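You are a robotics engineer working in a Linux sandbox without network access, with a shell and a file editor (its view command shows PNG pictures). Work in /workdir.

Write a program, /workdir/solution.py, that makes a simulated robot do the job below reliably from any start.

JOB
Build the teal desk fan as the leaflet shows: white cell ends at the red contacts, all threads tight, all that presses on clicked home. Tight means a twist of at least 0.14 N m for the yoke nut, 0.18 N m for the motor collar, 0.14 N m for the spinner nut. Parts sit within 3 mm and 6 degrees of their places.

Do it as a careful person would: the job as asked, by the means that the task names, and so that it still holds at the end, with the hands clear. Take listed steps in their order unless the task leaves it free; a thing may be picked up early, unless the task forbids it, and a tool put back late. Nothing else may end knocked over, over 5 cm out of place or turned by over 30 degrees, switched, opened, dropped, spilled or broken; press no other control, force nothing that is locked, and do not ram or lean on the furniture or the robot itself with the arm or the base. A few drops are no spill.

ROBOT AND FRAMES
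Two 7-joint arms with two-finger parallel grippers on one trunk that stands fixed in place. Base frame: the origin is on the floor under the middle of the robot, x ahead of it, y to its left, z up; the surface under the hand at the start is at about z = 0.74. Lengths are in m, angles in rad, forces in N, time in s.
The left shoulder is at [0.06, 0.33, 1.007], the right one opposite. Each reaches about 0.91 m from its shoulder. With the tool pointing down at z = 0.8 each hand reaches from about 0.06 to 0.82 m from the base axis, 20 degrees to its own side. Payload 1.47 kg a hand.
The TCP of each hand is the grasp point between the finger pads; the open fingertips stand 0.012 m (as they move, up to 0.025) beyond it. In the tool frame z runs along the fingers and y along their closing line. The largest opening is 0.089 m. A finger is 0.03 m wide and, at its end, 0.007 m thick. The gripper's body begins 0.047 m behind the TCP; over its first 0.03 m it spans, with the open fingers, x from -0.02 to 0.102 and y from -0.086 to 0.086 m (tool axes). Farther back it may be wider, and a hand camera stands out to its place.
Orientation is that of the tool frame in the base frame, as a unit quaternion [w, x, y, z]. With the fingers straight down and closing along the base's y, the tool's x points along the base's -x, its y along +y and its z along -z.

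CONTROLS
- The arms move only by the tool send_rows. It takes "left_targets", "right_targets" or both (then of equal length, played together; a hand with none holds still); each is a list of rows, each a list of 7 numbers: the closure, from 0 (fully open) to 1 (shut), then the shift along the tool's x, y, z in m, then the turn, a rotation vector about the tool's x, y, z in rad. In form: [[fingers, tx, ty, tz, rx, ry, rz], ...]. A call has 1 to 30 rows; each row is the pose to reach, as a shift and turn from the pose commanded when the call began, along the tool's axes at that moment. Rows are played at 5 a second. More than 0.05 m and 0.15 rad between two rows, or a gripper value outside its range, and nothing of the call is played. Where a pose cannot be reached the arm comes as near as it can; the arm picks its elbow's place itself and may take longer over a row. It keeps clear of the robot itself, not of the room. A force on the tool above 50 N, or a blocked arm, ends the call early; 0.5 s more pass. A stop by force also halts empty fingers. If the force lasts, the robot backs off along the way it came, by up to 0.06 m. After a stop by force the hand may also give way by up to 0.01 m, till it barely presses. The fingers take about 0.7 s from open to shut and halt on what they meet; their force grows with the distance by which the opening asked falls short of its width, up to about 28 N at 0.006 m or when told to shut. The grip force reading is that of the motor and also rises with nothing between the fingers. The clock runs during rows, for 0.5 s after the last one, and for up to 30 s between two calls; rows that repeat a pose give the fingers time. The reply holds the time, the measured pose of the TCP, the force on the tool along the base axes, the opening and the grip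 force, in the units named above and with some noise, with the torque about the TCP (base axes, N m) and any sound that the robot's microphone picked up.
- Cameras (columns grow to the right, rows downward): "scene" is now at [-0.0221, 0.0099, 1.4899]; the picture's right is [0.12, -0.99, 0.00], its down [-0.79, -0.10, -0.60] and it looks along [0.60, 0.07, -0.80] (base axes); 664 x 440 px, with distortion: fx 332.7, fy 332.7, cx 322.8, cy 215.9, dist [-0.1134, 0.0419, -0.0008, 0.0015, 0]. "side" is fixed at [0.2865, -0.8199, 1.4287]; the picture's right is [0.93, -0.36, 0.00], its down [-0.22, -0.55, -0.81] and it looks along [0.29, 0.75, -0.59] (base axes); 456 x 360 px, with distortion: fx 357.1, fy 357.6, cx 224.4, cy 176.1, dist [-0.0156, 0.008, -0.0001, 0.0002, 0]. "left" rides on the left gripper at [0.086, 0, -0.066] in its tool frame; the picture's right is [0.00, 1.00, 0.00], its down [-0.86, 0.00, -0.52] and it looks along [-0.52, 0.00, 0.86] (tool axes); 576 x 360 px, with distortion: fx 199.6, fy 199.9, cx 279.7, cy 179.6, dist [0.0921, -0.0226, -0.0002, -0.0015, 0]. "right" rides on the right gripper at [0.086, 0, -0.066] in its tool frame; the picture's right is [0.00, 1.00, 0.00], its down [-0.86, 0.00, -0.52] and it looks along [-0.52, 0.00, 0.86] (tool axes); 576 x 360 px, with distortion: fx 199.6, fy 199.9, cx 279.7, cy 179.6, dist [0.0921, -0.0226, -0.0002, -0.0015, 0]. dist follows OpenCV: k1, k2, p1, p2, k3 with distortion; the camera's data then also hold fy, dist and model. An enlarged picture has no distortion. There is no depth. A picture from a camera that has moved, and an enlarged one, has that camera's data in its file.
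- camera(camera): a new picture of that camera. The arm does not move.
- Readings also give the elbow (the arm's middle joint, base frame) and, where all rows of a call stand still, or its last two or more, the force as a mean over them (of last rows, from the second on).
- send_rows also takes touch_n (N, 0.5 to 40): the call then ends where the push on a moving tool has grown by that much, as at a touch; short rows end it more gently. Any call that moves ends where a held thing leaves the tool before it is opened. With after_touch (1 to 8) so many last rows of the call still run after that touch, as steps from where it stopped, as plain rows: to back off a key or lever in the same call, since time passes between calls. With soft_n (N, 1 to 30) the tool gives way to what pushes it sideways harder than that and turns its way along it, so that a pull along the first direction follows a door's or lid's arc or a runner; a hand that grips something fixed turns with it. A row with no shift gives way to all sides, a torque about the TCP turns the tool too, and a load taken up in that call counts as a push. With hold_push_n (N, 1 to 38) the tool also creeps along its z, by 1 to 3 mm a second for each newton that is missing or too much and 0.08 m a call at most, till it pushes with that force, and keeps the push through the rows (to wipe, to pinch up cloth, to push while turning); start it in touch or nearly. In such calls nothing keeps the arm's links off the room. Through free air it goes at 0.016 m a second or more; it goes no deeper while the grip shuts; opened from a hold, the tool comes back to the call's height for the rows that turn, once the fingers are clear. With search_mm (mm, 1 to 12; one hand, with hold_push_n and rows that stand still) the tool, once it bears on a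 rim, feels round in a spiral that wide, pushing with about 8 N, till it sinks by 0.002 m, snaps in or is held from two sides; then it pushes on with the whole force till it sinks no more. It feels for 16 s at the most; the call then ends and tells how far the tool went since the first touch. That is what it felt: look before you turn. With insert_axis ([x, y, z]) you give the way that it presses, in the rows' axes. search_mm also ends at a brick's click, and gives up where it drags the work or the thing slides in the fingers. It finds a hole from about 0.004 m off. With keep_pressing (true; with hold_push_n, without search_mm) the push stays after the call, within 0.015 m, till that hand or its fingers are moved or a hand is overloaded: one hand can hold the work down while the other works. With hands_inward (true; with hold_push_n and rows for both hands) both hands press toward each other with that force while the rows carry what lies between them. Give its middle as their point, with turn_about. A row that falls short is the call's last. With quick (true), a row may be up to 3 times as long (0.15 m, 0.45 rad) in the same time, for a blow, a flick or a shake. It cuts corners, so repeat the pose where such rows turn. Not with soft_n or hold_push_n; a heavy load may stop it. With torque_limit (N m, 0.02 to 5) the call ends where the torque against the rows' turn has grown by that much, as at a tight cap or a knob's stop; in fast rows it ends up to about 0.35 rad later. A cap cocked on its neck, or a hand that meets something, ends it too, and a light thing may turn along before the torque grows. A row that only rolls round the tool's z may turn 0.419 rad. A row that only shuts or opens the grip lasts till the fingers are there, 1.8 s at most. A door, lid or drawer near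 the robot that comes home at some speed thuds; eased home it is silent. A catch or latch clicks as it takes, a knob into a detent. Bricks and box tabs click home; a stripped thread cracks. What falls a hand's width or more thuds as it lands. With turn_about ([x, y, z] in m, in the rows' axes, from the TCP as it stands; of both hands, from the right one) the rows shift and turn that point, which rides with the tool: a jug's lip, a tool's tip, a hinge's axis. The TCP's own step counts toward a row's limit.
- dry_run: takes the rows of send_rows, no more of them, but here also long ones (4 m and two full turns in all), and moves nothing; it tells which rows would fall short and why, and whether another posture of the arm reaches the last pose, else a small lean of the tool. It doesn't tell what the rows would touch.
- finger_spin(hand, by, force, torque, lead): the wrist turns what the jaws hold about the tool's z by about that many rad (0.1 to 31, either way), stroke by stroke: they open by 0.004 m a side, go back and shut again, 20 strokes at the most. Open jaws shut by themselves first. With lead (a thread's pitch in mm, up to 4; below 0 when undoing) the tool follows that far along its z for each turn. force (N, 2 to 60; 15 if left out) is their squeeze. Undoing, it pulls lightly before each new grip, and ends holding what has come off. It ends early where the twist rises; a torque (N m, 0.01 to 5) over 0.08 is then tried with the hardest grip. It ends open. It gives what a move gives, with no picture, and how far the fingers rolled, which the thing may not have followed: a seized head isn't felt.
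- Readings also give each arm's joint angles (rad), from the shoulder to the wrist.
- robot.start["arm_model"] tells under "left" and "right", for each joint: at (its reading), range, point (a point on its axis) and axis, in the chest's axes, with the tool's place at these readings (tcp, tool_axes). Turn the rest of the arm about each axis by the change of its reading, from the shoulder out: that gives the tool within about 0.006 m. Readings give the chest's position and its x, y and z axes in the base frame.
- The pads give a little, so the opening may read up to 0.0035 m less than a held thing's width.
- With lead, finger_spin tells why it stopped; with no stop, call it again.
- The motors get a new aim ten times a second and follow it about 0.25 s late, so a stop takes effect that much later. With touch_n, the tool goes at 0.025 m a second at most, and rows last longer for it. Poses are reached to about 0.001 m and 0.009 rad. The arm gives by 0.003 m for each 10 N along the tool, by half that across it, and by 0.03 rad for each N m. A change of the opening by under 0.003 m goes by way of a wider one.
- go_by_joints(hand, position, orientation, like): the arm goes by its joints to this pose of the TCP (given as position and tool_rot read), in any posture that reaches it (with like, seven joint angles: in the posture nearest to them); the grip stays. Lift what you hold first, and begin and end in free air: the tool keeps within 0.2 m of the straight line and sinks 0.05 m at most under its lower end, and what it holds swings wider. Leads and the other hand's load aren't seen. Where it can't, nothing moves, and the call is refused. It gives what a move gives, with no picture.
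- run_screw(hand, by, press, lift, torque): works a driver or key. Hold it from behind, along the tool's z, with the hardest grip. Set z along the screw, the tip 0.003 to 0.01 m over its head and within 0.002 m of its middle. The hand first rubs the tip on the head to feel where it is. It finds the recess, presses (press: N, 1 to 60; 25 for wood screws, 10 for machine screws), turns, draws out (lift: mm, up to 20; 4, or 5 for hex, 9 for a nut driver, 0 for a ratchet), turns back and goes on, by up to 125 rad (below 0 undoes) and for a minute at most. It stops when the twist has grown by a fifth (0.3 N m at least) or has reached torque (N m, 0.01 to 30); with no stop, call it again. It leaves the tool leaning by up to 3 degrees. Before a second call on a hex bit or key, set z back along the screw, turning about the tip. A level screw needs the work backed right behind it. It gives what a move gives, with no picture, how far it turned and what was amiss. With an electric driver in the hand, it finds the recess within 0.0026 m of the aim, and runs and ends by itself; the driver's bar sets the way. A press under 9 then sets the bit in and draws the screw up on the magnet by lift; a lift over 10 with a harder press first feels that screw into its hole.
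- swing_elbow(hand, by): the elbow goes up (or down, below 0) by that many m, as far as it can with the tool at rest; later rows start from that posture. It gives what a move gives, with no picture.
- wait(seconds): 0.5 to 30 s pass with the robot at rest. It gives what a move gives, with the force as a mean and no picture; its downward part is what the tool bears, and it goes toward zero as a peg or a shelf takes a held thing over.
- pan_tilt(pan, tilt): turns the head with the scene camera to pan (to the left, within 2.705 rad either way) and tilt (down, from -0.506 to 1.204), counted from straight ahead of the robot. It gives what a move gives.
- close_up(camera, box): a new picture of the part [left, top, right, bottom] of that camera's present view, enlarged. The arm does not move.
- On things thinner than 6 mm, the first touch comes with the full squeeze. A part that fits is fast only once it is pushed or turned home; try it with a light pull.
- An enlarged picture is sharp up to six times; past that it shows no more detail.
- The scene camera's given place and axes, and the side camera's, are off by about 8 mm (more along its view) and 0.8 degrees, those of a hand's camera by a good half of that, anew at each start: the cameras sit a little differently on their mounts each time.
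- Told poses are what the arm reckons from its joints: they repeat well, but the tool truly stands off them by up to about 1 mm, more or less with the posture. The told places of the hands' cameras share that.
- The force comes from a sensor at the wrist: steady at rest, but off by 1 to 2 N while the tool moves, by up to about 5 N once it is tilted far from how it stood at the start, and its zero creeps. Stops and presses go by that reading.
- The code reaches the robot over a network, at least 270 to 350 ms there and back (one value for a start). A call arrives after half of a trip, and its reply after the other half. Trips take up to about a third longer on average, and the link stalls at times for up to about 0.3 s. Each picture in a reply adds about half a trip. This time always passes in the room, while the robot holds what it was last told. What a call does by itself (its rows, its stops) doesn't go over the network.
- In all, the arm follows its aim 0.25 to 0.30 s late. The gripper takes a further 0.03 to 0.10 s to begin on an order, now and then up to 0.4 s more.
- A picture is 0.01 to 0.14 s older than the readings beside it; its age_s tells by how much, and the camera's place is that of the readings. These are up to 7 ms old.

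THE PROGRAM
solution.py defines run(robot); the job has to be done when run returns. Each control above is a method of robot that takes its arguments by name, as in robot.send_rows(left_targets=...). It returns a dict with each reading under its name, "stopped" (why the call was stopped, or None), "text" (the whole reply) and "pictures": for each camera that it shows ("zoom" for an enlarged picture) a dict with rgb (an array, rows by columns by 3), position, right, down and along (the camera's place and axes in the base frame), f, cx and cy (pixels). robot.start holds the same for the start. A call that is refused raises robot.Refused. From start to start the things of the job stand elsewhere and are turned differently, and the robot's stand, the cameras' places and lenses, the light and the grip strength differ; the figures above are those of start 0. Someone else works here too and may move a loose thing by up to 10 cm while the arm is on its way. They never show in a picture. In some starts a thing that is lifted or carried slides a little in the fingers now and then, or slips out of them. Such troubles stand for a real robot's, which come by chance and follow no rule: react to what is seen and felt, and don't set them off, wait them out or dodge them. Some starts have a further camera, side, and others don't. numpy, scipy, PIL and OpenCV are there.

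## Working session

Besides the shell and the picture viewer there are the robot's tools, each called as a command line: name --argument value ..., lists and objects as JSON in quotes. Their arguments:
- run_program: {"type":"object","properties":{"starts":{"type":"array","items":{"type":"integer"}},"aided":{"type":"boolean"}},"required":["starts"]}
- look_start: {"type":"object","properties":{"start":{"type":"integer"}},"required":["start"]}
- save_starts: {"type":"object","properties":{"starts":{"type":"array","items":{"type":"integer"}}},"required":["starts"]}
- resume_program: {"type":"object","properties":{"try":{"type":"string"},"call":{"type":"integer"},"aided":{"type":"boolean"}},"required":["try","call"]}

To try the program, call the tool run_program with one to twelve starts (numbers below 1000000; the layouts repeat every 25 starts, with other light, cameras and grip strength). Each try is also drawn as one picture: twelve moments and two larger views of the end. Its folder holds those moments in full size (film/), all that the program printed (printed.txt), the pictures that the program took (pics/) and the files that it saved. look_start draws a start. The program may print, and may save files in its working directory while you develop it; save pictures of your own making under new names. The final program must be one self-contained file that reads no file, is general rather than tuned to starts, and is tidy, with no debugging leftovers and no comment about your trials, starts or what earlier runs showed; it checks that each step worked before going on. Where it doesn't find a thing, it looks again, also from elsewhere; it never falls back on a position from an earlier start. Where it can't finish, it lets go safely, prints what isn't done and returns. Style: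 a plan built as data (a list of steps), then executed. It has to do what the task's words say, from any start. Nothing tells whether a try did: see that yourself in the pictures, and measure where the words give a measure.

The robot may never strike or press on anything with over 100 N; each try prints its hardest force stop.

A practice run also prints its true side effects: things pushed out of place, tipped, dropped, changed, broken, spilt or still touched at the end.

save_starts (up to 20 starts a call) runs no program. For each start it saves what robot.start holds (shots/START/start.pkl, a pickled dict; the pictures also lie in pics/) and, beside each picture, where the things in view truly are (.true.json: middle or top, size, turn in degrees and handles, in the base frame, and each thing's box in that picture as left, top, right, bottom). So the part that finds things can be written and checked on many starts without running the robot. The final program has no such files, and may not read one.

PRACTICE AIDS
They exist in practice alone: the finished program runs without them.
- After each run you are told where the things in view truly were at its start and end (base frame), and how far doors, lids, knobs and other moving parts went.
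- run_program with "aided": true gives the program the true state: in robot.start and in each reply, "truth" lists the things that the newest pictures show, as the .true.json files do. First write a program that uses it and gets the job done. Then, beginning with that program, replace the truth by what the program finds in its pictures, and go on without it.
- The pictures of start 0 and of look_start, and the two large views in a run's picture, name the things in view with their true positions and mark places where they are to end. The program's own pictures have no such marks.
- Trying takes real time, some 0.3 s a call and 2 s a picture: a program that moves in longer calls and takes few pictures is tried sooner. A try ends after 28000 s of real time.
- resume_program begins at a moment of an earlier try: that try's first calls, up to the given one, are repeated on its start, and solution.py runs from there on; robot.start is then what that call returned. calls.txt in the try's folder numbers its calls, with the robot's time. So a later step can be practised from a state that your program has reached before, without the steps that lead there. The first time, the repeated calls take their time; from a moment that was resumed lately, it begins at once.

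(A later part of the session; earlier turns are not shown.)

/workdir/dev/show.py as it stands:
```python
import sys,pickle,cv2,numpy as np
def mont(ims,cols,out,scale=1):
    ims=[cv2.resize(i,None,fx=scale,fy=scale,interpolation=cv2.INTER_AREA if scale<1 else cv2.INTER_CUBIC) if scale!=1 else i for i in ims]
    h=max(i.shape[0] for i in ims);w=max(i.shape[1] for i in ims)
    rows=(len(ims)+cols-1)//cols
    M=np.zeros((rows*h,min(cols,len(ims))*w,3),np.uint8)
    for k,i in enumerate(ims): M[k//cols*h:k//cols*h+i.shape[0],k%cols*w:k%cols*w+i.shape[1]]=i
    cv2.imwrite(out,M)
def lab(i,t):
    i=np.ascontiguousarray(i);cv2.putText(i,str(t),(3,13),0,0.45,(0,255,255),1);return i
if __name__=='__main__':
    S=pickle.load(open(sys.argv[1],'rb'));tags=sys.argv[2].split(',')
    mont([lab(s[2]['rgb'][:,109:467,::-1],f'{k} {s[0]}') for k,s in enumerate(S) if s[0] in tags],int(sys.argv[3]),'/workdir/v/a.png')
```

```bash
cd /workdir/src; cat grips.py handler.py
```

```text
# --------------------------------------------------------------------------
# Ways to take hold of the parts
# --------------------------------------------------------------------------

@dataclass(frozen=True)
class Grip:
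    """The fingers close on width round the place at, their tips as low as tip (mm, in the part's frame).

    turns are the sides (degrees) on which the hand's camera may be.
    """
    width: float
    tip: float
    turns: tuple = (0,)
    at: tuple = (0, 0)
    cost: float = 0.0

    def tool(self, turn, lean=0.0):
        """The tool's pose in the part's frame."""
        heel = 11.5 * min(1.0, lean / 0.6)
        height = self.tip + (15.5 - heel) * math.sin(lean)
        tips = tool_down(self.at[0] * MM, self.at[1] * MM, height * MM, math.radians(turn), lean)
        return tips @ pose((heel * MM, 0, -fingertip(self.width * MM)))


EVERY_SIDE = tuple(range(0, 360, 15))

FITTING_GRIPS = {
    BASE: [Grip(73.3, 12.5, (90, 270), (0, -4))],
    WEIGHT: [Grip(64, 10.5, (0,)), Grip(12, 12, (90,), cost=0.5)],
    CELL: [Grip(18.4, 3.5, (0, 180))],
    BOARD: [Grip(49.7, 15, (90,)), Grip(21.2, 7, (0,), cost=1.0)],
    SHELL: [Grip(8, 33.5, EVERY_SIDE, (0, 14))],
    KNOB: [Grip(20, 3)],
    YOKE: [Grip(8, 68, (90, 270), (76, 0))],
    NUT: [Grip(30, 4)],
    DRUM: [Grip(38, 7, (90,)), Grip(38, 7, (60, 75, 105, 120), cost=0.5), Grip(38, 7, (0, 30, 150), cost=1.0)],
    CLIP: [Grip(30.7, 4, (0, 180), (6, 0))],
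    MOTOR: [Grip(21.6, 17.5, (90,))],
    COLLAR: [Grip(46.3, 4)],
    IMPELLER: [Grip(26, 12.7, (0, 18, 36, 54))],
    SPINNER: [Grip(22.4, 2.5)],
    GRILLE: [Grip(42.2, 25)],
    CAP: [Grip(37.5, 6.5)],
}

FETCHING_GRIPS = {
    **FITTING_GRIPS,
    WEIGHT: [Grip(12, 3, (90,)), Grip(64, 3, (0,), cost=0.3)],
    CELL: [Grip(18.4, tip, (0, 180), (x, 0), abs(x) / 20 + tip / 5) for x in (0, -12, 12, -24, 24) for tip in (3.5, 6.5)],
    BOARD: [Grip(49.7, 12, (90,)), Grip(21.2, 3, (0,))],
    YOKE: [Grip(8, 55, (90, 270), (76, 0)), Grip(26, 55, (0, 180), (76, 0), cost=0.3)],
    DRUM: [Grip(38, 6, EVERY_SIDE[:12])],
    CLIP: [Grip(12.6, 2.5, (90,)), Grip(30.7, 2.5, (0,))],
    MOTOR: [Grip(21.6, 4, (90,)), Grip(27.6, 4, (0, 15, 30, 150, 165))],
    CAP: [Grip(37.5, 2.5)],
}


def likenesses(shape, T):
    """The poses in which a shape looks as it does at T."""
    step = shape.period or math.radians(15)
    return [T @ flat(yaw=k * step) for k in range(round(2 * math.pi / step))]


@dataclass
class Grasp:
    arm: Arm
    part: Part
    tool: np.ndarray
    hold: np.ndarray
    width: float
    gap: float
    cost: float

    @property
    def depth(self):
        """How far the hand must draw back for its fingertips to be clear of the part."""
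        return fingertip(self.width) - apply(self.hold, self.part.shape.corners)[:, 2].min()

    @property
    def lookout(self):
        return backed(self.tool, max(self.depth + 0.035, 0.9 * self.part.shape.radius + 0.01))


# --------------------------------------------------------------------------
# Handling: getting about, picking up, setting down
# --------------------------------------------------------------------------

LEANS = tuple(math.radians(degrees) for degrees in (0, 15, 28, 38, 46, 53))


class Handler:
    def __init__(self, robot):
        self.world = World()
        self.eyes = Eyes(robot, self.world)
        self.arms = [Arm(robot, "left"), Arm(robot, "right")]
        self.site = np.array([0.41, 0.0, TABLE_Z])

    # Getting about

    @staticmethod
    def lifted(arm, T, level):
        """The pose raised to a level, and drawn in as far as the arm needs."""
        T = raised(T, max(0.0, level - T[2, 3]))
        inward = (arm.shoulder - T[:3, 3]) * (1, 1, 0)
        for k in range(20):
            if arm.solve(shifted(T, inward * 0.02 * k)) is not None:
                return shifted(T, inward * 0.02 * k)
        return None

    def passable(self, arm, start, end, need):
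        """Whether the way by the joints from start to end keeps clear of everything."""
        load, but = ((arm.held.shape, arm.hold), [arm.held]) if arm.held else (None, [])
        first, last = (self.world.room(arm, arm.links(q)[0], arm.gap, but, load, q) for q in (start, end))
        count = int(max(np.abs(end - start)[:6].max() / 0.035, abs(end[6] - start[6]) / 0.15)) + 2
        for q in np.linspace(start, end, count + 1)[1:-1]:
            for thing, distance in self.world.room(arm, arm.links(q)[0], arm.gap, but, load, q).items():
                if distance < min(need, first.get(thing, FAR) - 1.5 * MM, last.get(thing, FAR) - 1.5 * MM):
                    return False
        return True

    def route(self, arm, goal, need):
        load, but = ((arm.held.shape, arm.hold), [arm.held]) if arm.held else (None, [])
        for level in (0, 0.83, 0.86, 0.89, 0.92, 0.95, 0.98, 1.02, 1.06, 1.12, 1.2):
            up, over = (self.lifted(arm, T, level) if level > T[2, 3] + 0.01 else None for T in (arm.pose, goal))
            for stops in ([over], [up], [up, over]) if level else ([],):
                if any(T is None or self.world.least_room(arm, T, arm.gap, but, load) < need for T in stops):
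                    continue
                joints = [arm.joints] + [arm.solve(T) for T in stops + [goal]]
                if all(self.passable(arm, a, b, need) for a, b in zip(joints, joints[1:])):
                    return stops + [goal]
        return None

    def travel(self, arm, goal):
        """Brings a hand to a pose in free air by a clear way, with the other arm out of its way."""
        for other in self.arms:
            if other is not arm and goal is not arm.rest:
                self.park(other)
        if arm.solve(goal) is None:
            raise Trouble(f"the {arm.side} arm cannot reach its next place")
        stops = self.route(arm, goal, 0.02) or self.route(arm, goal, 0.008)
        if not stops:
            raise Trouble(f"the {arm.side} arm has no clear way")
        for T in stops:
            self.check(arm, arm.swing(T))

    def park(self, arm):
        if norm(arm.pose[:3, 3] - arm.rest[:3, 3]) > 0.02:
            self.travel(arm, arm.rest)

    def check(self, arm, reply):
        """Raises Trouble if a move in free air was cut short or the part has left the hand."""
        if arm.held and (arm.gap < arm.width - 4.5 * MM or "left the tool" in str(reply["stopped"])):
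            part, arm.held = arm.held, None
            part.lose(arm.pose[:3, 3])
            raise Trouble(f"the {part.name} has slipped out of the fingers")
        if reply["stopped"]:
            raise Trouble(f"the {arm.side} arm was stopped: {reply['stopped']}")

    # The hand cameras

    def calibrate(self, arm, part):
        pictures = []
        self.park(next(other for other in self.arms if other is not arm))
        toward = math.atan2(*(part.middle - arm.shoulder)[1::-1])
        for roll, ahead, aside in ((-2.4, 0.05, 0.0), (-0.8, 0.02, 0.05), (0.8, 0.07, -0.05), (2.4, 0.03, 0.0)):
            T = tool_down(*part.middle[:2], TABLE_Z + 0.14, toward + roll * arm.sign) @ pose((ahead - 0.05, aside, 0))
            views = (self.lifted(arm, T, TABLE_Z + height) for height in (0.14, 0.17, 0.2))
            T = next((T for T in views if T is not None and self.world.least_room(arm, T, OPEN) > 0.015), None)
            if T is not None:
                self.travel(arm, T)
                pictures.append(arm.photo(bounds(part.shape, part.pose, part.doubt + 0.015)))
        self.eyes.calibrate(arm, part, pictures)
        self.eyes.glance(arm, arm.photo(), [part])

    # Picking up

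    def grasps(self, arm, part, grips, leans=(0.0,)):
        """The grasps that the arm can reach, whatever stands in their way."""
        if arm.sign * part.middle[1] < -0.14 or not arm.calibrated:
            return
        for T, grip, lean in itertools.product(likenesses(part.shape, part.pose), grips, leans):
            for turn in grip.turns:
                hold = inv(grip.tool(turn, lean))
                grasp = Grasp(arm, part, T @ inv(hold), hold, grip.width * MM, 0.0, grip.cost + 2 * lean)
                joints, lookout = arm.solve(grasp.tool), arm.solve(grasp.lookout)
                if joints is not None and lookout is not None and abs(joints[6] - lookout[6]) < 1:
                    grasp.cost += 0.1 * joints[6] ** 2 + 0.3 * abs(joints[4]) + 2 * norm(grasp.tool[:2, 3] - arm.shoulder[:2])
                    yield grasp

    def hindrances(self, grasp):
        """What is in the way of a grasp; sets how far the fingers open for it, and adds the cost of a tight fit."""
        arm, part = grasp.arm, grasp.part
        for spare, cost in ((8 * MM, 0.0), (4 * MM, 0.5), (2.2 * MM, 1.5)):
            grasp.gap = min(OPEN, grasp.width + 2 * spare)
            rooms = [self.world.room(arm, backed(grasp.tool, back), grasp.gap) for back in (0, 0.025, 0.05)]
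            rooms.append(self.world.room(arm, grasp.lookout, OPEN))
            rooms.append(self.world.room(arm, raised(grasp.tool, 0.02), grasp.width, [part]))
            least = {thing: min(room.get(thing, FAR) for room in rooms) for thing in set().union(*rooms)}
            least[part] = least.get(part, FAR) + part.doubt + 2 * MM
            least[None] += 0.0 if least[None] < 3 * MM else FAR
            if part.shape is CELL:
                least[self.world.parts["rack"]] = least.get(self.world.parts["rack"], FAR) + self.world.parts["rack"].doubt + 2 * MM
            blocking = {thing for thing, distance in least.items() if distance < 2 * MM}
            if not blocking:
                grasp.cost += cost + 1.5 * ramp(min(d for thing, d in least.items() if thing is not part), 0.015, 0)
                break
        return blocking

    def best_grasp(self, grasps):
        best = None
        for grasp in sorted(grasps, key=lambda grasp: grasp.cost):
            if best and grasp.cost >= best.cost:
                break
            if not self.hindrances(grasp) and (not best or grasp.cost < best.cost):
                best = grasp
        return best

    def look_at(self, arm, part):
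        """Measures a loose part from where the hand is."""
        picture = arm.photo(bounds(part.shape, part.pose, part.doubt + 0.035))
        sight = self.eyes.spot(part, picture, 1.5 * part.doubt + 8 * MM)
        if sight.score < LIKELY - 0.1 * part.aslant:
            part.lose()
            raise Trouble(f"the {part.name} is not where it was seen")
        self.eyes.settle(part, sight.pose)
        self.eyes.glance(arm, picture, [part])
        if part.shape is CELL:
            part.aslant = self.world.on_rack(part.pose) or part.pose[2, 3] > TABLE_Z + 2 * MM
        if part.aslant:
            here = arm.aim
            aside = max((here @ pose((0, 0.05 * k, -0.01)) for k in BOTH), key=lambda T: self.world.least_room(arm, T, OPEN))
            self.check(arm, arm.follow(aside))
            part.pose = self.eyes.triangulate(part, [picture, arm.photo(bounds(part.shape, part.pose, 0.02))]).pose
            self.check(arm, arm.follow(here))

    def pick(self, options):
        """Picks a part up by the best of the grasps that options() gives, as seen from close by."""
        grasp = self.best_grasp(options())
        for _ in range(4):
            if grasp is None:
                return None
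            arm, part, lookout = grasp.arm, grasp.part, grasp.lookout
            self.travel(arm, lookout)
            self.look_at(arm, part)
            grasps = list(options())
            for other in grasps:
                turn = norm(rotvec(inv(lookout) @ other.tool))
                other.near = other.arm is arm and other.part is part and turn < 0.5 and norm((other.lookout - lookout)[:3, 3]) < 0.04
                other.cost += turn if other.near else 3
            grasp = self.best_grasp(grasps)
            if grasp and grasp.near:
                self.take(grasp)
                return arm
        return None

    def take(self, grasp):
        """Brings the fingers down round a part, shuts them and lifts it."""
        arm, part = grasp.arm, grasp.part
        self.check(arm, arm.follow(grasp.gap, backed(grasp.tool, grasp.depth + 8 * MM)))
        picture = self.eyes.among_others(part, arm.photo(bounds(part.shape, part.pose, 0.015)))
        sight = fit(part.shape, [picture], part.pose, on_level(part.shape, 2 * MM, 0.02, part.pose), 2 * MM)
        sight.score = score(part.shape, picture, sight)
        trace("last look", part.name, sight.score, sight.agreement, sight.share, sight.values * 1000, sight, picture, part.shape)
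        if sight.agreement < 0.35:
            arm.follow(grasp.lookout, OPEN)
            part.doubt = 0.03
            raise Trouble(f"the {part.name} is no longer under the hand")
        reply = arm.follow(grasp.tool, touch_n=7)
        if not reply["stopped"]:
            arm.follow(0.0)
        trace("shut", part.name, arm.gap * 1000, grasp.width * 1000, arm.force, reply["stopped"])
        if reply["stopped"] or not -4 * MM < arm.gap - grasp.width < 1.5 * MM:
            arm.follow(grasp.gap, grasp.lookout, OPEN)
            part.doubt = 0.01
            raise Trouble(f"the fingers did not get the {part.name}")
        arm.held, arm.hold, arm.width = part, inv(arm.pose) @ part.pose, grasp.width
        arm.hold[1, 3] = grasp.hold[1, 3]
        part.aslant = False
        self.check(arm, arm.follow(raised(arm.aim, 0.025)))

    def feel(self, arm):
        """Looks how the part sits in the fingers, in which it may have slid."""
        part, shape = arm.held, arm.held.shape
        picture = arm.photo(bounds(shape, arm.pose @ arm.hold, 12 * MM))
        T, pads = arm.pose @ arm.hold, arm.pose @ pose((0, 0, fingertip(arm.width) - 5 * MM))
        spin = bool(shape.period)
        firm = fit(shape, [picture], T, (2 * MM, 0.3 * MM, 0.3 * MM, 0.001, 0.003, 0.004 * spin), 2 * MM, pads)
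        slides = [pads @ pose((x * MM, 0, z * MM), (0, pitch, 0)) @ inv(pads)
                  for x, z, pitch in ((0, 0, 0), (0, 4, 0), (4, 2, 0), (-4, 2, 0), (0, 2, 0.15), (0, 2, -0.15))]
        slid = max((fit(shape, [picture], slide @ T, (4 * MM, 0.3 * MM, 3 * MM, 0.002, 0.1, 0.02 * spin), 3 * MM, pads)
                    for slide in slides), key=lambda result: result.agreement)
        sight = slid if slid.agreement > firm.agreement + 0.1 else firm
        trace("held", part.name, firm.agreement, firm.values * 1000, "SLID" if sight is slid else "free", slid.agreement,
              twist(inv(pads) @ slid.pose @ inv(T) @ pads) * 1000, sight, picture, shape)
        arm.hold = inv(arm.pose) @ sight.pose

    # Finding what is lost

    def viewpoint(self, place, height, turn=0.0):
        """An arm and a pose from which its camera looks down on a place."""
        for arm in sorted(self.arms, key=lambda arm: norm(arm.shoulder - place)):
            toward = math.atan2(*(place - arm.shoulder)[1::-1]) + turn * arm.sign
            for lean, rise in itertools.product((0.35, 0.6, 0.85), (0, 0.04, 0.08, 0.14)):
                T = tool_down(*place, toward, lean)
                T = shifted(T, -T[:3, :3] @ (arm.mount[:3, 3] + arm.mount[:3, 2] * (height + rise)))
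                if arm.calibrated and self.world.least_room(arm, T, OPEN) > 0.015:
                    return arm, T
        return None, None

    def examine(self, part, sight):
        """Looks from close by whether what was seen from afar is the lost part."""
        part.pose, part.doubt = sight.pose, 8 * MM
        arm, T = self.viewpoint(part.middle, 0.16 + part.shape.radius)
        if arm is None:
            return sight.score > LIKELY
        self.travel(arm, T)
        sight = self.eyes.spot(part, arm.photo(bounds(part.shape, part.pose, 0.035)), 0.02, any_way=True)
        part.pose, part.doubt = sight.pose, 2 * MM
        return sight.score > LIKELY + 0.05

    def searches(self, part):
        """Pictures in which a lost part may show, each with the places to try in it."""
        places = self.world.places(1.5 * coarseness(part.shape))
        for arm in self.arms:
            self.park(arm)
        yield self.eyes.overview(), places
        near = self.site if part.last_seen is None else part.last_seen
        spots = sorted(self.world.places(0.19) + (0.08, 0.08, 0), key=lambda spot: norm(spot - near))
        for spot, turn in [(np.r_[near[:2], TABLE_Z], turn) for turn in (0, 1.5, -1.5)] + [(spot, 0) for spot in spots]:
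            arm, T = self.viewpoint(spot, 0.28, turn)
            if arm:
                self.travel(arm, T)
                yield arm.photo(grid(spot, 0.16, 0.04)), places[np.linalg.norm(places - spot, axis=1) < 0.2]

    def find(self, part):
        refuted = []
        for picture, places in self.searches(part):
            for sight in self.eyes.candidates(part, picture, places)[:4]:
                middle = apply(sight.pose, part.shape.middle)
                trace("candidate", part.name, sight.score, middle, tilt_of(sight.pose))
                if sight.score > 0.45 and all(norm(middle - other) > 0.015 for other in refuted):
                    if self.examine(part, sight):
                        return
                    part.pose = None
                    refuted.append(middle)
        raise Trouble(f"the {part.name} is nowhere to be seen")

    # Setting down

    def let_go(self, arm, spare=5 * MM, back=None):
        """Opens the fingers a little, draws them off the part and opens them fully."""
        part, arm.held = arm.held, None
        part.pose, part.doubt, part.pixel = arm.pose @ arm.hold, 1.5 * MM, None
        back = back or fingertip(arm.width) - apply(arm.hold, part.shape.corners)[:, 2].min() + 0.025
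        arm.follow(min(OPEN, arm.width + 2 * spare), backed(arm.aim, back))
        arm.follow(OPEN)

    def set_down(self, arm, T):
        """Sets what the hand holds on the bench at T."""
        self.travel(arm, raised(T @ inv(arm.hold), 0.025))
        self.feel(arm)
        tool = T @ inv(arm.hold)
        self.check(arm, arm.follow(raised(tool, 0.02), raised(tool, 5 * MM)))
        arm.follow(raised(tool, -2.5 * MM), touch_n=3, step=3 * MM)
        trace("set down", (arm.pose - tool)[:3, 3] * 1000, arm.force)
        part = arm.held
        self.let_go(arm)
        part.pose, part.doubt = T, 3 * MM

    def resting_place(self, arm):
        """A free place on the bench for what the hand holds, from which an upright hand can take it again."""
        part = arm.held
        places = self.world.places(0.02)
        reach = np.linalg.norm(places[:, :2] - arm.shoulder[:2], axis=1)
        radius = np.linalg.norm(part.shape.corners[:, :2], axis=1).max()
        free = self.world.free_floor(places, [part]) - radius
        off_site = np.linalg.norm(places - self.site, axis=1) - radius
        cost = np.abs(reach - 0.5) + 4 * np.maximum(0, 0.07 - free) + 3 * np.maximum(0, 0.2 - off_site)
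        cost += 0.3 * np.linalg.norm(places - arm.pose[:3, 3], axis=1) + np.maximum(0, -arm.sign * places[:, 1])
        usable = (free > 0.02) & (off_site > 0.12) & (reach > 0.33) & (reach < 0.64)
        heading = math.atan2(*(arm.pose[:3, 0] + arm.pose[:3, 2])[1::-1]) - yaw_of(arm.pose @ arm.hold)
        for place in places[usable][np.argsort(cost[usable])][:60]:
            toward = math.atan2(*(place - arm.shoulder)[1::-1])
            for turn in (0, 0.5, -0.5, 1.2, -1.2):
                T = flat(*place, toward + turn - heading)
                tool = T @ inv(arm.hold)
                rooms = [self.world.room(arm, at, OPEN, [part]) for at in (tool, raised(tool, 0.02), backed(tool, 0.06))]
                if all(distance > (0.015 if thing else 0) for room in rooms for thing, distance in room.items()):
                    return T
        raise Trouble(f"there is no free place for the {part.name}")

    def fetch(self, part, depth=0):
        """Brings a part that is too far off or hemmed in to a free place, after whatever is in the way."""
        def options():
            return [grasp for arm in self.arms for grasp in self.grasps(arm, part, FETCHING_GRIPS[part.shape], LEANS)]

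        arm = self.pick(options)
        if arm:
            return self.set_down(arm, self.resting_place(arm))
        loose = set(self.world.loose()) - {part}
        blocking = [things for things in map(self.hindrances, sorted(options(), key=lambda grasp: grasp.cost)) if things <= loose]
        if not blocking or depth > 1:
            raise Trouble(f"the {part.name} cannot be reached")
        for other in min(blocking, key=len):
            self.fetch(other, depth + 1)
```

```bash
cd /workdir/src; cat builder.py; cat ../dev/build.py ../dev/hooks.py ../dev/ck.py ../dev/rep.py
```

```text
# --------------------------------------------------------------------------
# Building the fan
# --------------------------------------------------------------------------

@dataclass(frozen=True)
class Step:
    """A part, the part that it goes on, its place there, and how it is put in.

    It first meets its host entry above that place. From view (back, up) the hand's camera sees both.
    """
    title: str
    shape: Shape
    action: str
    host: str = None
    place: np.ndarray = None
    entry: float = 0.0
    view: tuple = (0.0, 0.03)
    mark: Shape = None
    force: float = 0.0
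    spare: float = 4 * MM
    torque: float = 0.0
    stroke: float = 0.0
    turns: tuple = None


class Builder(Handler):
    def prepare(self):
        self.world.bench = flat(0.62, 0, TABLE_Z)
        for arm in self.arms:
            arm.swing(arm.rest)
        self.eyes.find_bench()
        self.eyes.survey()

    def in_the_way(self, base, T):
        box = np.array([[BASE.corners.min(0), BASE.corners.max(0)]])
        return [part for part, gap in self.world.gaps(T, box, [base]).items() if gap + part.doubt < 0.022]

    def choose_site(self, base):
        """A place for the base that both arms reach, away from the bench's edge and with little on it."""
        def cost(T):
            edge = apply(inv(self.world.bench), T[:3, 3])[0] - BENCH.corners[:, 0].min()
            things = sum(100 if part.shape is RACK else 1 for part in self.in_the_way(base, T))
            return things + 25 * max(0, 0.19 - edge) + 60 * norm((T[:3, 3] - (0.41, 0, TABLE_Z)) * (1, 1.3, 1)) ** 2

        return min((flat(*place, -math.pi / 2) for place in grid((0.41, 0, TABLE_Z), 0.12, 0.015)), key=cost)

    def set_up(self, step):
        """Stands the base where both hands can work on it."""
        base = self.world.parts["base"]
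        first, second = sorted(self.arms, key=lambda arm: norm(arm.shoulder - base.middle))
        if not first.calibrated:
            self.calibrate(first, base)
        if norm(base.pose[:3, 3] - self.site) > 0.02 or abs(yaw_of(base.pose) + math.pi / 2) > 0.1:
            T = self.choose_site(base)
            self.site = T[:3, 3]
            trace("site", self.site, [part.name for part in self.in_the_way(base, T)])
            if not second.calibrated and second.sign * base.middle[1] > -0.1:
                self.calibrate(second, base)
            for part in self.in_the_way(base, T):
                self.fetch(part)
            self.set_down(self.bring(BASE, T), T)
        for arm in self.arms:
            if not arm.calibrated:
                self.calibrate(arm, base)
        base.fitted = True

    def placings(self, arm, shape, hold, width, T, turns=None):
        """Costs and tool poses that put a part so held at T, cheapest first."""
        found = []
        for like in likenesses(shape, T):
            tool = like @ inv(hold)
            joints = arm.solve(tool)
            if turns and min(abs(wrap(yaw_of(inv(T) @ tool) - math.radians(turn))) for turn in turns) > 0.14:
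                continue
            if joints is not None:
                room = self.world.room(arm, tool, min(OPEN, width + 4 * MM), [part for part in self.world.loose() if part.shape is shape])
                least = min(distance + (thing.doubt if thing else FAR) for thing, distance in room.items())
                if least > -0.5 * MM:
                    found.append((0.1 * joints[6] ** 2 + 0.3 * abs(yaw_of(tool)), like))
        return sorted(found, key=lambda item: item[0])

    def fitting_grasps(self, arms, parts, T):
        """Grasps with an upright hand after which the part can be put at T."""
        costs = {}
        for arm, part in itertools.product(arms, parts):
            for grasp in self.grasps(arm, part, FITTING_GRIPS[part.shape]):
                key = (arm, grasp.hold.tobytes())
                if key not in costs:
                    costs[key] = [cost for cost, _ in self.placings(arm, part.shape, grasp.hold, grasp.width, T)]
                if costs[key]:
                    grasp.cost += costs[key][0] + 0.5 * (norm(arm.pose[:3, 3] - arm.rest[:3, 3]) < 0.02)
                    yield grasp

    def bring(self, shape, T):
        """Picks up a part of that shape, so that it can be put at T."""
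        for _ in range(4):
            parts = [part for part in self.world.loose() if part.shape is shape]
            upright = [part for part in parts if tilt_of(part.pose) < 0.4]
            if not upright:
                raise Trouble(f"the {parts[0].name} has toppled")
            arm = self.pick(lambda: self.fitting_grasps(self.arms, upright, T))
            if arm:
                return arm
            self.fetch(min(upright, key=lambda part: min(norm(part.middle - arm.shoulder) for arm in self.arms)))
        raise Trouble(f"the {parts[0].name} cannot be taken up")

    def recover(self):
        """Frees the hands and finds whatever is lost."""
        for arm in self.arms:
            if arm.held:
                self.set_down(arm, self.resting_place(arm))
            elif arm.closure:
                arm.follow(OPEN)
        for part in self.world.parts.values():
            if part.pose is None and part.shape is not RACK:
                self.find(part)

    def sight_up(self, arm, step):
        """Looks at the part in the hand and at its place; gives the tool pose that puts it there."""
        part, host = arm.held, self.world.parts[step.host]
        like = self.placings(arm, part.shape, arm.hold, arm.width, host.pose @ step.place, step.turns)[0][1]
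        place = inv(host.pose) @ like
        self.travel(arm, like @ inv(arm.hold) @ pose((-step.view[0], 0, -step.entry - step.view[1])))
        self.feel(arm)
        mark = step.mark or host.shape
        picture = arm.photo(bounds(mark, host.pose, 8 * MM))
        picture.screen(part.shape, arm.pose @ arm.hold)
        for other in self.world.fan():
            if other is not host:
                picture.screen(other.shape, other.pose)
        sight = fit(mark, [picture], host.pose, on_level(mark, 2 * MM, 0.02), 2.5 * MM)
        trace("host", host.name, sight.agreement, sight.values * 1000, sight, picture, mark)
        change = sight.pose @ inv(host.pose)
        for other in self.world.fan():
            other.pose = change @ other.pose
        return host.pose @ place @ inv(arm.hold)

    def lower(self, arm, step, goal):
        """Lowers the part into its place until it bears."""
        self.check(arm, arm.follow(raised(goal, step.entry + 0.6 * step.view[1]), raised(goal, step.entry + 3 * MM)))
        reply = arm.follow(raised(goal, -4 * MM), touch_n=4, step=3 * MM)
        trace("lower", (arm.pose - goal)[:3, 3] * 1000, arm.force, heard(reply))

    def finish(self, arm, step):
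        part = arm.held
        self.let_go(arm, step.spare)
        part.fitted, part.doubt = True, 0.0
        picture = arm.photo(bounds(part.shape, part.pose, 15 * MM))
        for other in self.world.fan():
            if other is not part:
                picture.screen(other.shape, other.pose)
        sight = fit(part.shape, [picture], part.pose, on_level(part.shape, 2 * MM, 0.02), 2 * MM)
        trace("after", part.name, sight.agreement, twist(inv(self.world.parts[step.host].pose) @ sight.pose) * 1000, sight, picture, part.shape)
        part.pose = sight.pose

    def put_in(self, step):
        arm = self.bring(step.shape, self.world.parts[step.host].pose @ step.place)
        goal = self.sight_up(arm, step)
        self.lower(arm, step, goal)
        for force in (6, 12, 20, 28, 36):
            if force <= step.force:
                reply = arm.follow(arm.aim, arm.aim, arm.aim, hold_push_n=force)
                trace("press", force, (arm.pose - goal)[:3, 3] * 1000, arm.force, arm.gap * 1000, heard(reply), reply["stopped"])
                if heard(reply):
                    break
        self.finish(arm, step)

    def screw_on(self, step):
        arm = self.bring(step.shape, self.world.parts[step.host].pose @ step.place)
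        goal = self.sight_up(arm, step) @ flat(yaw=-step.stroke / 2)
        self.lower(arm, step, goal)
        for k in range(16):
            start = arm.aim
            reply = arm.follow(start @ flat(yaw=step.stroke), roll=0.14, hold_push_n=6, torque_limit=0.1)
            turned = rotvec(inv(start) @ arm.pose)[2]
            trace("stroke", turned, (arm.pose - goal)[:3, 3] * 1000, arm.force, arm.torque, heard(reply), reply["stopped"])
            if reply["stopped"]:
                break
            arm.follow(arm.width + 8 * MM, arm.aim @ flat(yaw=-step.stroke), 0.0)
        for k in range(6):
            if abs(arm.torque[2]) > step.torque + 0.03:
                break
            start = arm.aim
            reply = arm.follow(start @ flat(yaw=0.08), roll=0.04, hold_push_n=10)
            trace("tighten", (arm.pose - goal)[:3, 3] * 1000, arm.force, arm.torque, heard(reply), reply["stopped"])
        self.finish(arm, step)


def heard(reply):
    return " ".join(line for line in reply["text"].splitlines() if line.startswith("heard"))


SHAFT_TOP = Shape(0, *MOTOR.solids[1:])

PLAN = [
    Step("base", BASE, "set_up"),
    *(Step("weight", WEIGHT, "put_in", "base", flat_mm(51.8 * k, 14, 4), 8 * MM, force=6, spare=1.7 * MM) for k in BOTH),
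    *(Step("cell", CELL, "put_in", "base", flat_mm(0, y, 7.6), 14 * MM, force=20, spare=1.7 * MM) for y in CELL_ROWS),
    Step("dial board", BOARD, "put_in", "base", flat_mm(0, -42, 7), 6 * MM, force=20),
    Step("shell", SHELL, "put_in", "base", flat_mm(0, 0, 4), 40 * MM, (0.09, 0.03), force=36),
    *(Step("knob", KNOB, "put_in", "shell", flat_mm(22 * k, -42, 28), 13 * MM, force=28) for k in BOTH),
    Step("yoke", YOKE, "put_in", "shell", flat_mm(0, 14, 27.3), 24 * MM, force=12),
    Step("yoke nut", NUT, "screw_on", "shell", flat_mm(0, 14, 32.9), 18 * MM, torque=0.14, stroke=1.7, turns=(90, 270)),
    Step("drum", DRUM, "put_in", "yoke", flat_mm(0, 0, 65.1), 47 * MM, (0.05, 0.02), force=20),
    *(Step("clip", CLIP, "put_in", "yoke", flat_mm(76 * k, 0, 104), 9 * MM, force=28) for k in BOTH),
    Step("motor", MOTOR, "put_in", "drum", flat_mm(0, 0, 3), 18 * MM, (0.0, 0.04), force=12),
    Step("collar", COLLAR, "screw_on", "motor", flat_mm(0, 0, 9.8), 46 * MM, (0.02, 0.02), torque=0.18, stroke=2.8),
    Step("impeller", IMPELLER, "put_in", "motor", flat_mm(0, 0, 27), 29 * MM, (0.06, 0.03), force=20),
    Step("spinner nut", SPINNER, "screw_on", "motor", flat_mm(0, 0, 46), 10 * MM, torque=0.14, stroke=2.8),
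    Step("grille", GRILLE, "put_in", "drum", flat_mm(0, 0, 45.6), 18 * MM, (0.07, 0.03), force=36),
    Step("cap", CAP, "put_in", "grille", flat_mm(0, 0, 26.2), 7 * MM, force=28),
]


def run(robot):
    builder = Builder(robot)
    for number, step in enumerate(dev_steps(builder)):
        for attempt in range(5):
            try:
                builder.recover()
                getattr(builder, step.action)(step)
                break
            except Trouble as trouble:
                print(f"{step.title}: {trouble}")
                trace("TROUBLE", trouble)
        else:
            return
import sys,re
# build.py [resume=path] [until=N] [extra=file] | final
FILES=('geom','shape','parts','picture','detect','arm','world','eyes','grips','handler','builder')
src=''.join(open(f'/workdir/src/{f}.py').read() for f in FILES)
cfg={k:(int(v) if v.isdigit() else v) for k,v in (a.split('=') for a in sys.argv[1:])}
if 'resume' in cfg: cfg['resume']='/workdir/runs/'+cfg['resume']
src+=open('/workdir/dev/hooks.py').read().replace('__CONFIG__',repr(cfg))
if 'extra' in cfg: src+=open('/workdir/dev/'+cfg['extra']).read()
compile(src,'solution.py','exec')
open('/workdir/solution.py','w').write(src)


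# ---- development only ----
import os, pickle, time, json, traceback
np.set_printoptions(precision=2, suppress=True, linewidth=200)
DEV = dict(calls=0, clock=0.0, n=0, t0=time.time())
CONFIG = __CONFIG__
LOG = open('log.txt', 'w')


def trace(*a):
    pic = next((x for x in a if isinstance(x, Picture)), None)
    sight = next((x for x in a if isinstance(x, Fit)), None)
    shape = next((x for x in a if isinstance(x, Shape)), None)
    tag = ''
    if pic is not None and sight is not None and a[0] != 'seen':
        DEV['n'] += 1
        tag = f"#{DEV['n']}"
        os.makedirs('fits', exist_ok=True)
        im = cv2.resize(pic.rgb[..., ::-1].astype(np.uint8), None, fx=1.5, fy=1.5, interpolation=cv2.INTER_CUBIC)
        view = sight.views[0]
        to_camera = inv(pic.camera) @ sight.pose
        if len(view.points):
            good = (np.abs(view.misses(to_camera)) < 1.5 * max(1, 0.25 * MM / view.grain)) & (view.weight > 0)
            for p, ok in zip(pic.pixels(apply(to_camera, view.points)), good):
                q = ((p + 0.5) * 1.5 - 0.5) * 16
                cv2.circle(im, (int(q[0]), int(q[1])), 12, (0, 255, 255) if ok else (255, 0, 255), -1, cv2.LINE_AA, 4)
        cv2.putText(im, f'{tag} {a[0]} {a[1]}', (4, 16), 0, 0.55, (0, 255, 255), 1)
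        cv2.imwrite(f"fits/{DEV['n']:03d}_{a[0]}_{a[1]}.jpg", im, [1, 92])
        names = {v: k for k, v in globals().items() if isinstance(v, Shape)}
        pickle.dump(dict(rgb=pic.rgb.astype(np.uint8), told=pic.told, camera=pic.camera, f=pic.f, centre=pic.centre, cast=pic.cast,
                         pose=sight.pose, shape=names.get(shape), call=DEV['calls'],
                         screens=[(next((n for s, n in names.items() if s.solids is solids), None), inv(b)) for solids, b in pic.screens],
                         arms=[(x.pose, x.gap) for x in DEV['builder'].arms]),
                    open(f"fits/{DEV['n']:03d}.pkl", 'wb'))
    words = [f'{x:.2f}' if isinstance(x, float) else str(x) for x in a if not isinstance(x, (Picture, Fit, Shape))]
    LOG.write(f"[{DEV['calls']} {DEV['clock']:.0f}s] {' '.join(words)} {tag}\n")
    LOG.flush()


class Counted:
    def __init__(self, robot):
        self.robot, self.Refused = robot, robot.Refused
        self.start = robot.start

    def __getattr__(self, name):
        def call(**kw):
            DEV['calls'] += 1
            reply = getattr(self.robot, name)(**kw)
            DEV['clock'] = reply.get('clock', DEV['clock'])
            DEV['reply'] = reply
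            with open('replies.txt', 'a') as f:
                f.write(f"[{DEV['calls']}] {name} {({k: v for k, v in kw.items() if 'targets' not in k})} {[(len(v), np.round(v[-1], 4).tolist()) for k, v in kw.items() if 'targets' in k]}\n{reply['text']}\n")
            if reply.get('truth'):
                DEV['truth'] = reply['truth']
            return reply
        return call


class Saver(pickle.Pickler):
    def persistent_id(self, x):
        if isinstance(x, Counted):
            return 'robot'
        if isinstance(x, Shape):
            return next(k for k, v in globals().items() if v is x)
        if isinstance(x, type) and globals().get(x.__name__) is x:
            return x.__name__
        return None


class Loader(pickle.Unpickler):
    def persistent_load(self, k):
        return DEV['robot'] if k == 'robot' else globals()[k]


def checkpoint(builder, number, name):
    view = builder.eyes.survey_view
    if view is not None:
        view.rgb = view.smooth = view.taken = None
        view.clues, view.screens = {}, []
    Saver(open(f'ck_{name}.pkl', 'wb')).dump((builder.__dict__, number, DEV['calls']))
    trace('CHECKPOINT', name, 'call', DEV['calls'], 'real', round(time.time() - DEV['t0']))


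def dev_steps(builder):
    DEV['builder'] = builder
    first = 0
    if CONFIG.get('resume'):
        state, first, DEV['calls'] = Loader(open(CONFIG['resume'], 'rb')).load()
        builder.__dict__.update(state)
    else:
        builder.prepare()
    for number in range(first, min(len(PLAN), CONFIG.get('until', 99))):
        checkpoint(builder, number, number)
        trace('=== STEP', number, PLAN[number].title)
        yield PLAN[number]
    checkpoint(builder, number + 1, number + 1)


_run = run


def run(robot):
    DEV['robot'] = Counted(robot)
    if CONFIG.get('resume'):
        DEV['robot'].start = pickle.load(open('/workdir/shots/0/start.pkl', 'rb'))
    try:
        _run(DEV['robot'])
    except Exception:
        print(traceback.format_exc()[-1200:])
    print('calls', DEV['calls'], 'real', round(time.time() - DEV['t0']), 'cpu', round(time.process_time()))
import sys,os,pickle
sys.path.insert(0,'/workdir/dev')
FILES=('geom','shape','parts','picture','detect','arm','world','eyes','grips','handler','builder')
os.makedirs('/tmp/ck',exist_ok=True); os.chdir('/tmp/ck')
for f in FILES: exec(compile(open(f'/workdir/src/{f}.py').read(),f'/workdir/src/{f}.py','exec'))
exec(open('/workdir/dev/hooks.py').read().replace('__CONFIG__','{}'))
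from show import mont,lab
def trace(*a): print(*[round(x,3) if isinstance(x,float) else x for x in a if not isinstance(x,(Fit,Picture,Shape))])
def load(path):
    DEV['robot']=None
    b=Builder.__new__(Builder)
    b.__dict__.update(Loader(open('/workdir/runs/'+path,'rb')).load()[0]); DEV['builder']=b
    return b
def loadfit(path):
    d=pickle.load(open('/workdir/runs/'+path,'rb'))
    t=d['told']
    p=Picture(dict(rgb=d['rgb'],position=t[:3,3],right=t[:3,0],down=t[:3,1],along=t[:3,2],f=d['f'],cx=d['centre'][0],cy=d['centre'][1]),inv(t)@d['camera'],d['cast'])
    for n,T in d['screens']:
        if n: p.screen(globals()[n],T)
        else: p.screen(fingers_shape(round(min(d['arms'],key=lambda a:norm(a[0][:3,3]-T[:3,3]))[1],3)),T)
    return p,d
def draw(im,pic,shape,T,col=(0,255,255),k=1,off=(0,0)):
    ev=EdgeView(shape,pic,inv(pic.camera)@T)
    for p in pic.project(apply(T,ev.points)):
        q=((p-off+0.5)*k-0.5)*16; cv2.circle(im,(int(q[0]),int(q[1])),10,col,-1,cv2.LINE_AA,4)
import re,sys
txt=open(f'/workdir/runs/{sys.argv[1]}/replies.txt').read()
for m in re.finditer(r'^\[(\d+)\] (\w+) (\{.*?\}) (\[.*\])\n((?:[^\[].*\n)*)',txt,re.M):
    n=int(m[1]); b=m[5]; side=sys.argv[4]
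    if int(sys.argv[2])<=n<=int(sys.argv[3]) and m[2]!='close_up':
        g=lambda k:re.search(side+'_'+k+': (.*)',b)[1]
        extra=[l[:150] for l in b.splitlines() if not re.match(r'left|right|clock|chest|head',l)]
        print(n,m[2][:4],m[3][:36],m[4],g('position'),g('wrist_force'),g('wrist_torque'),g('finger_gap'),*extra)
```

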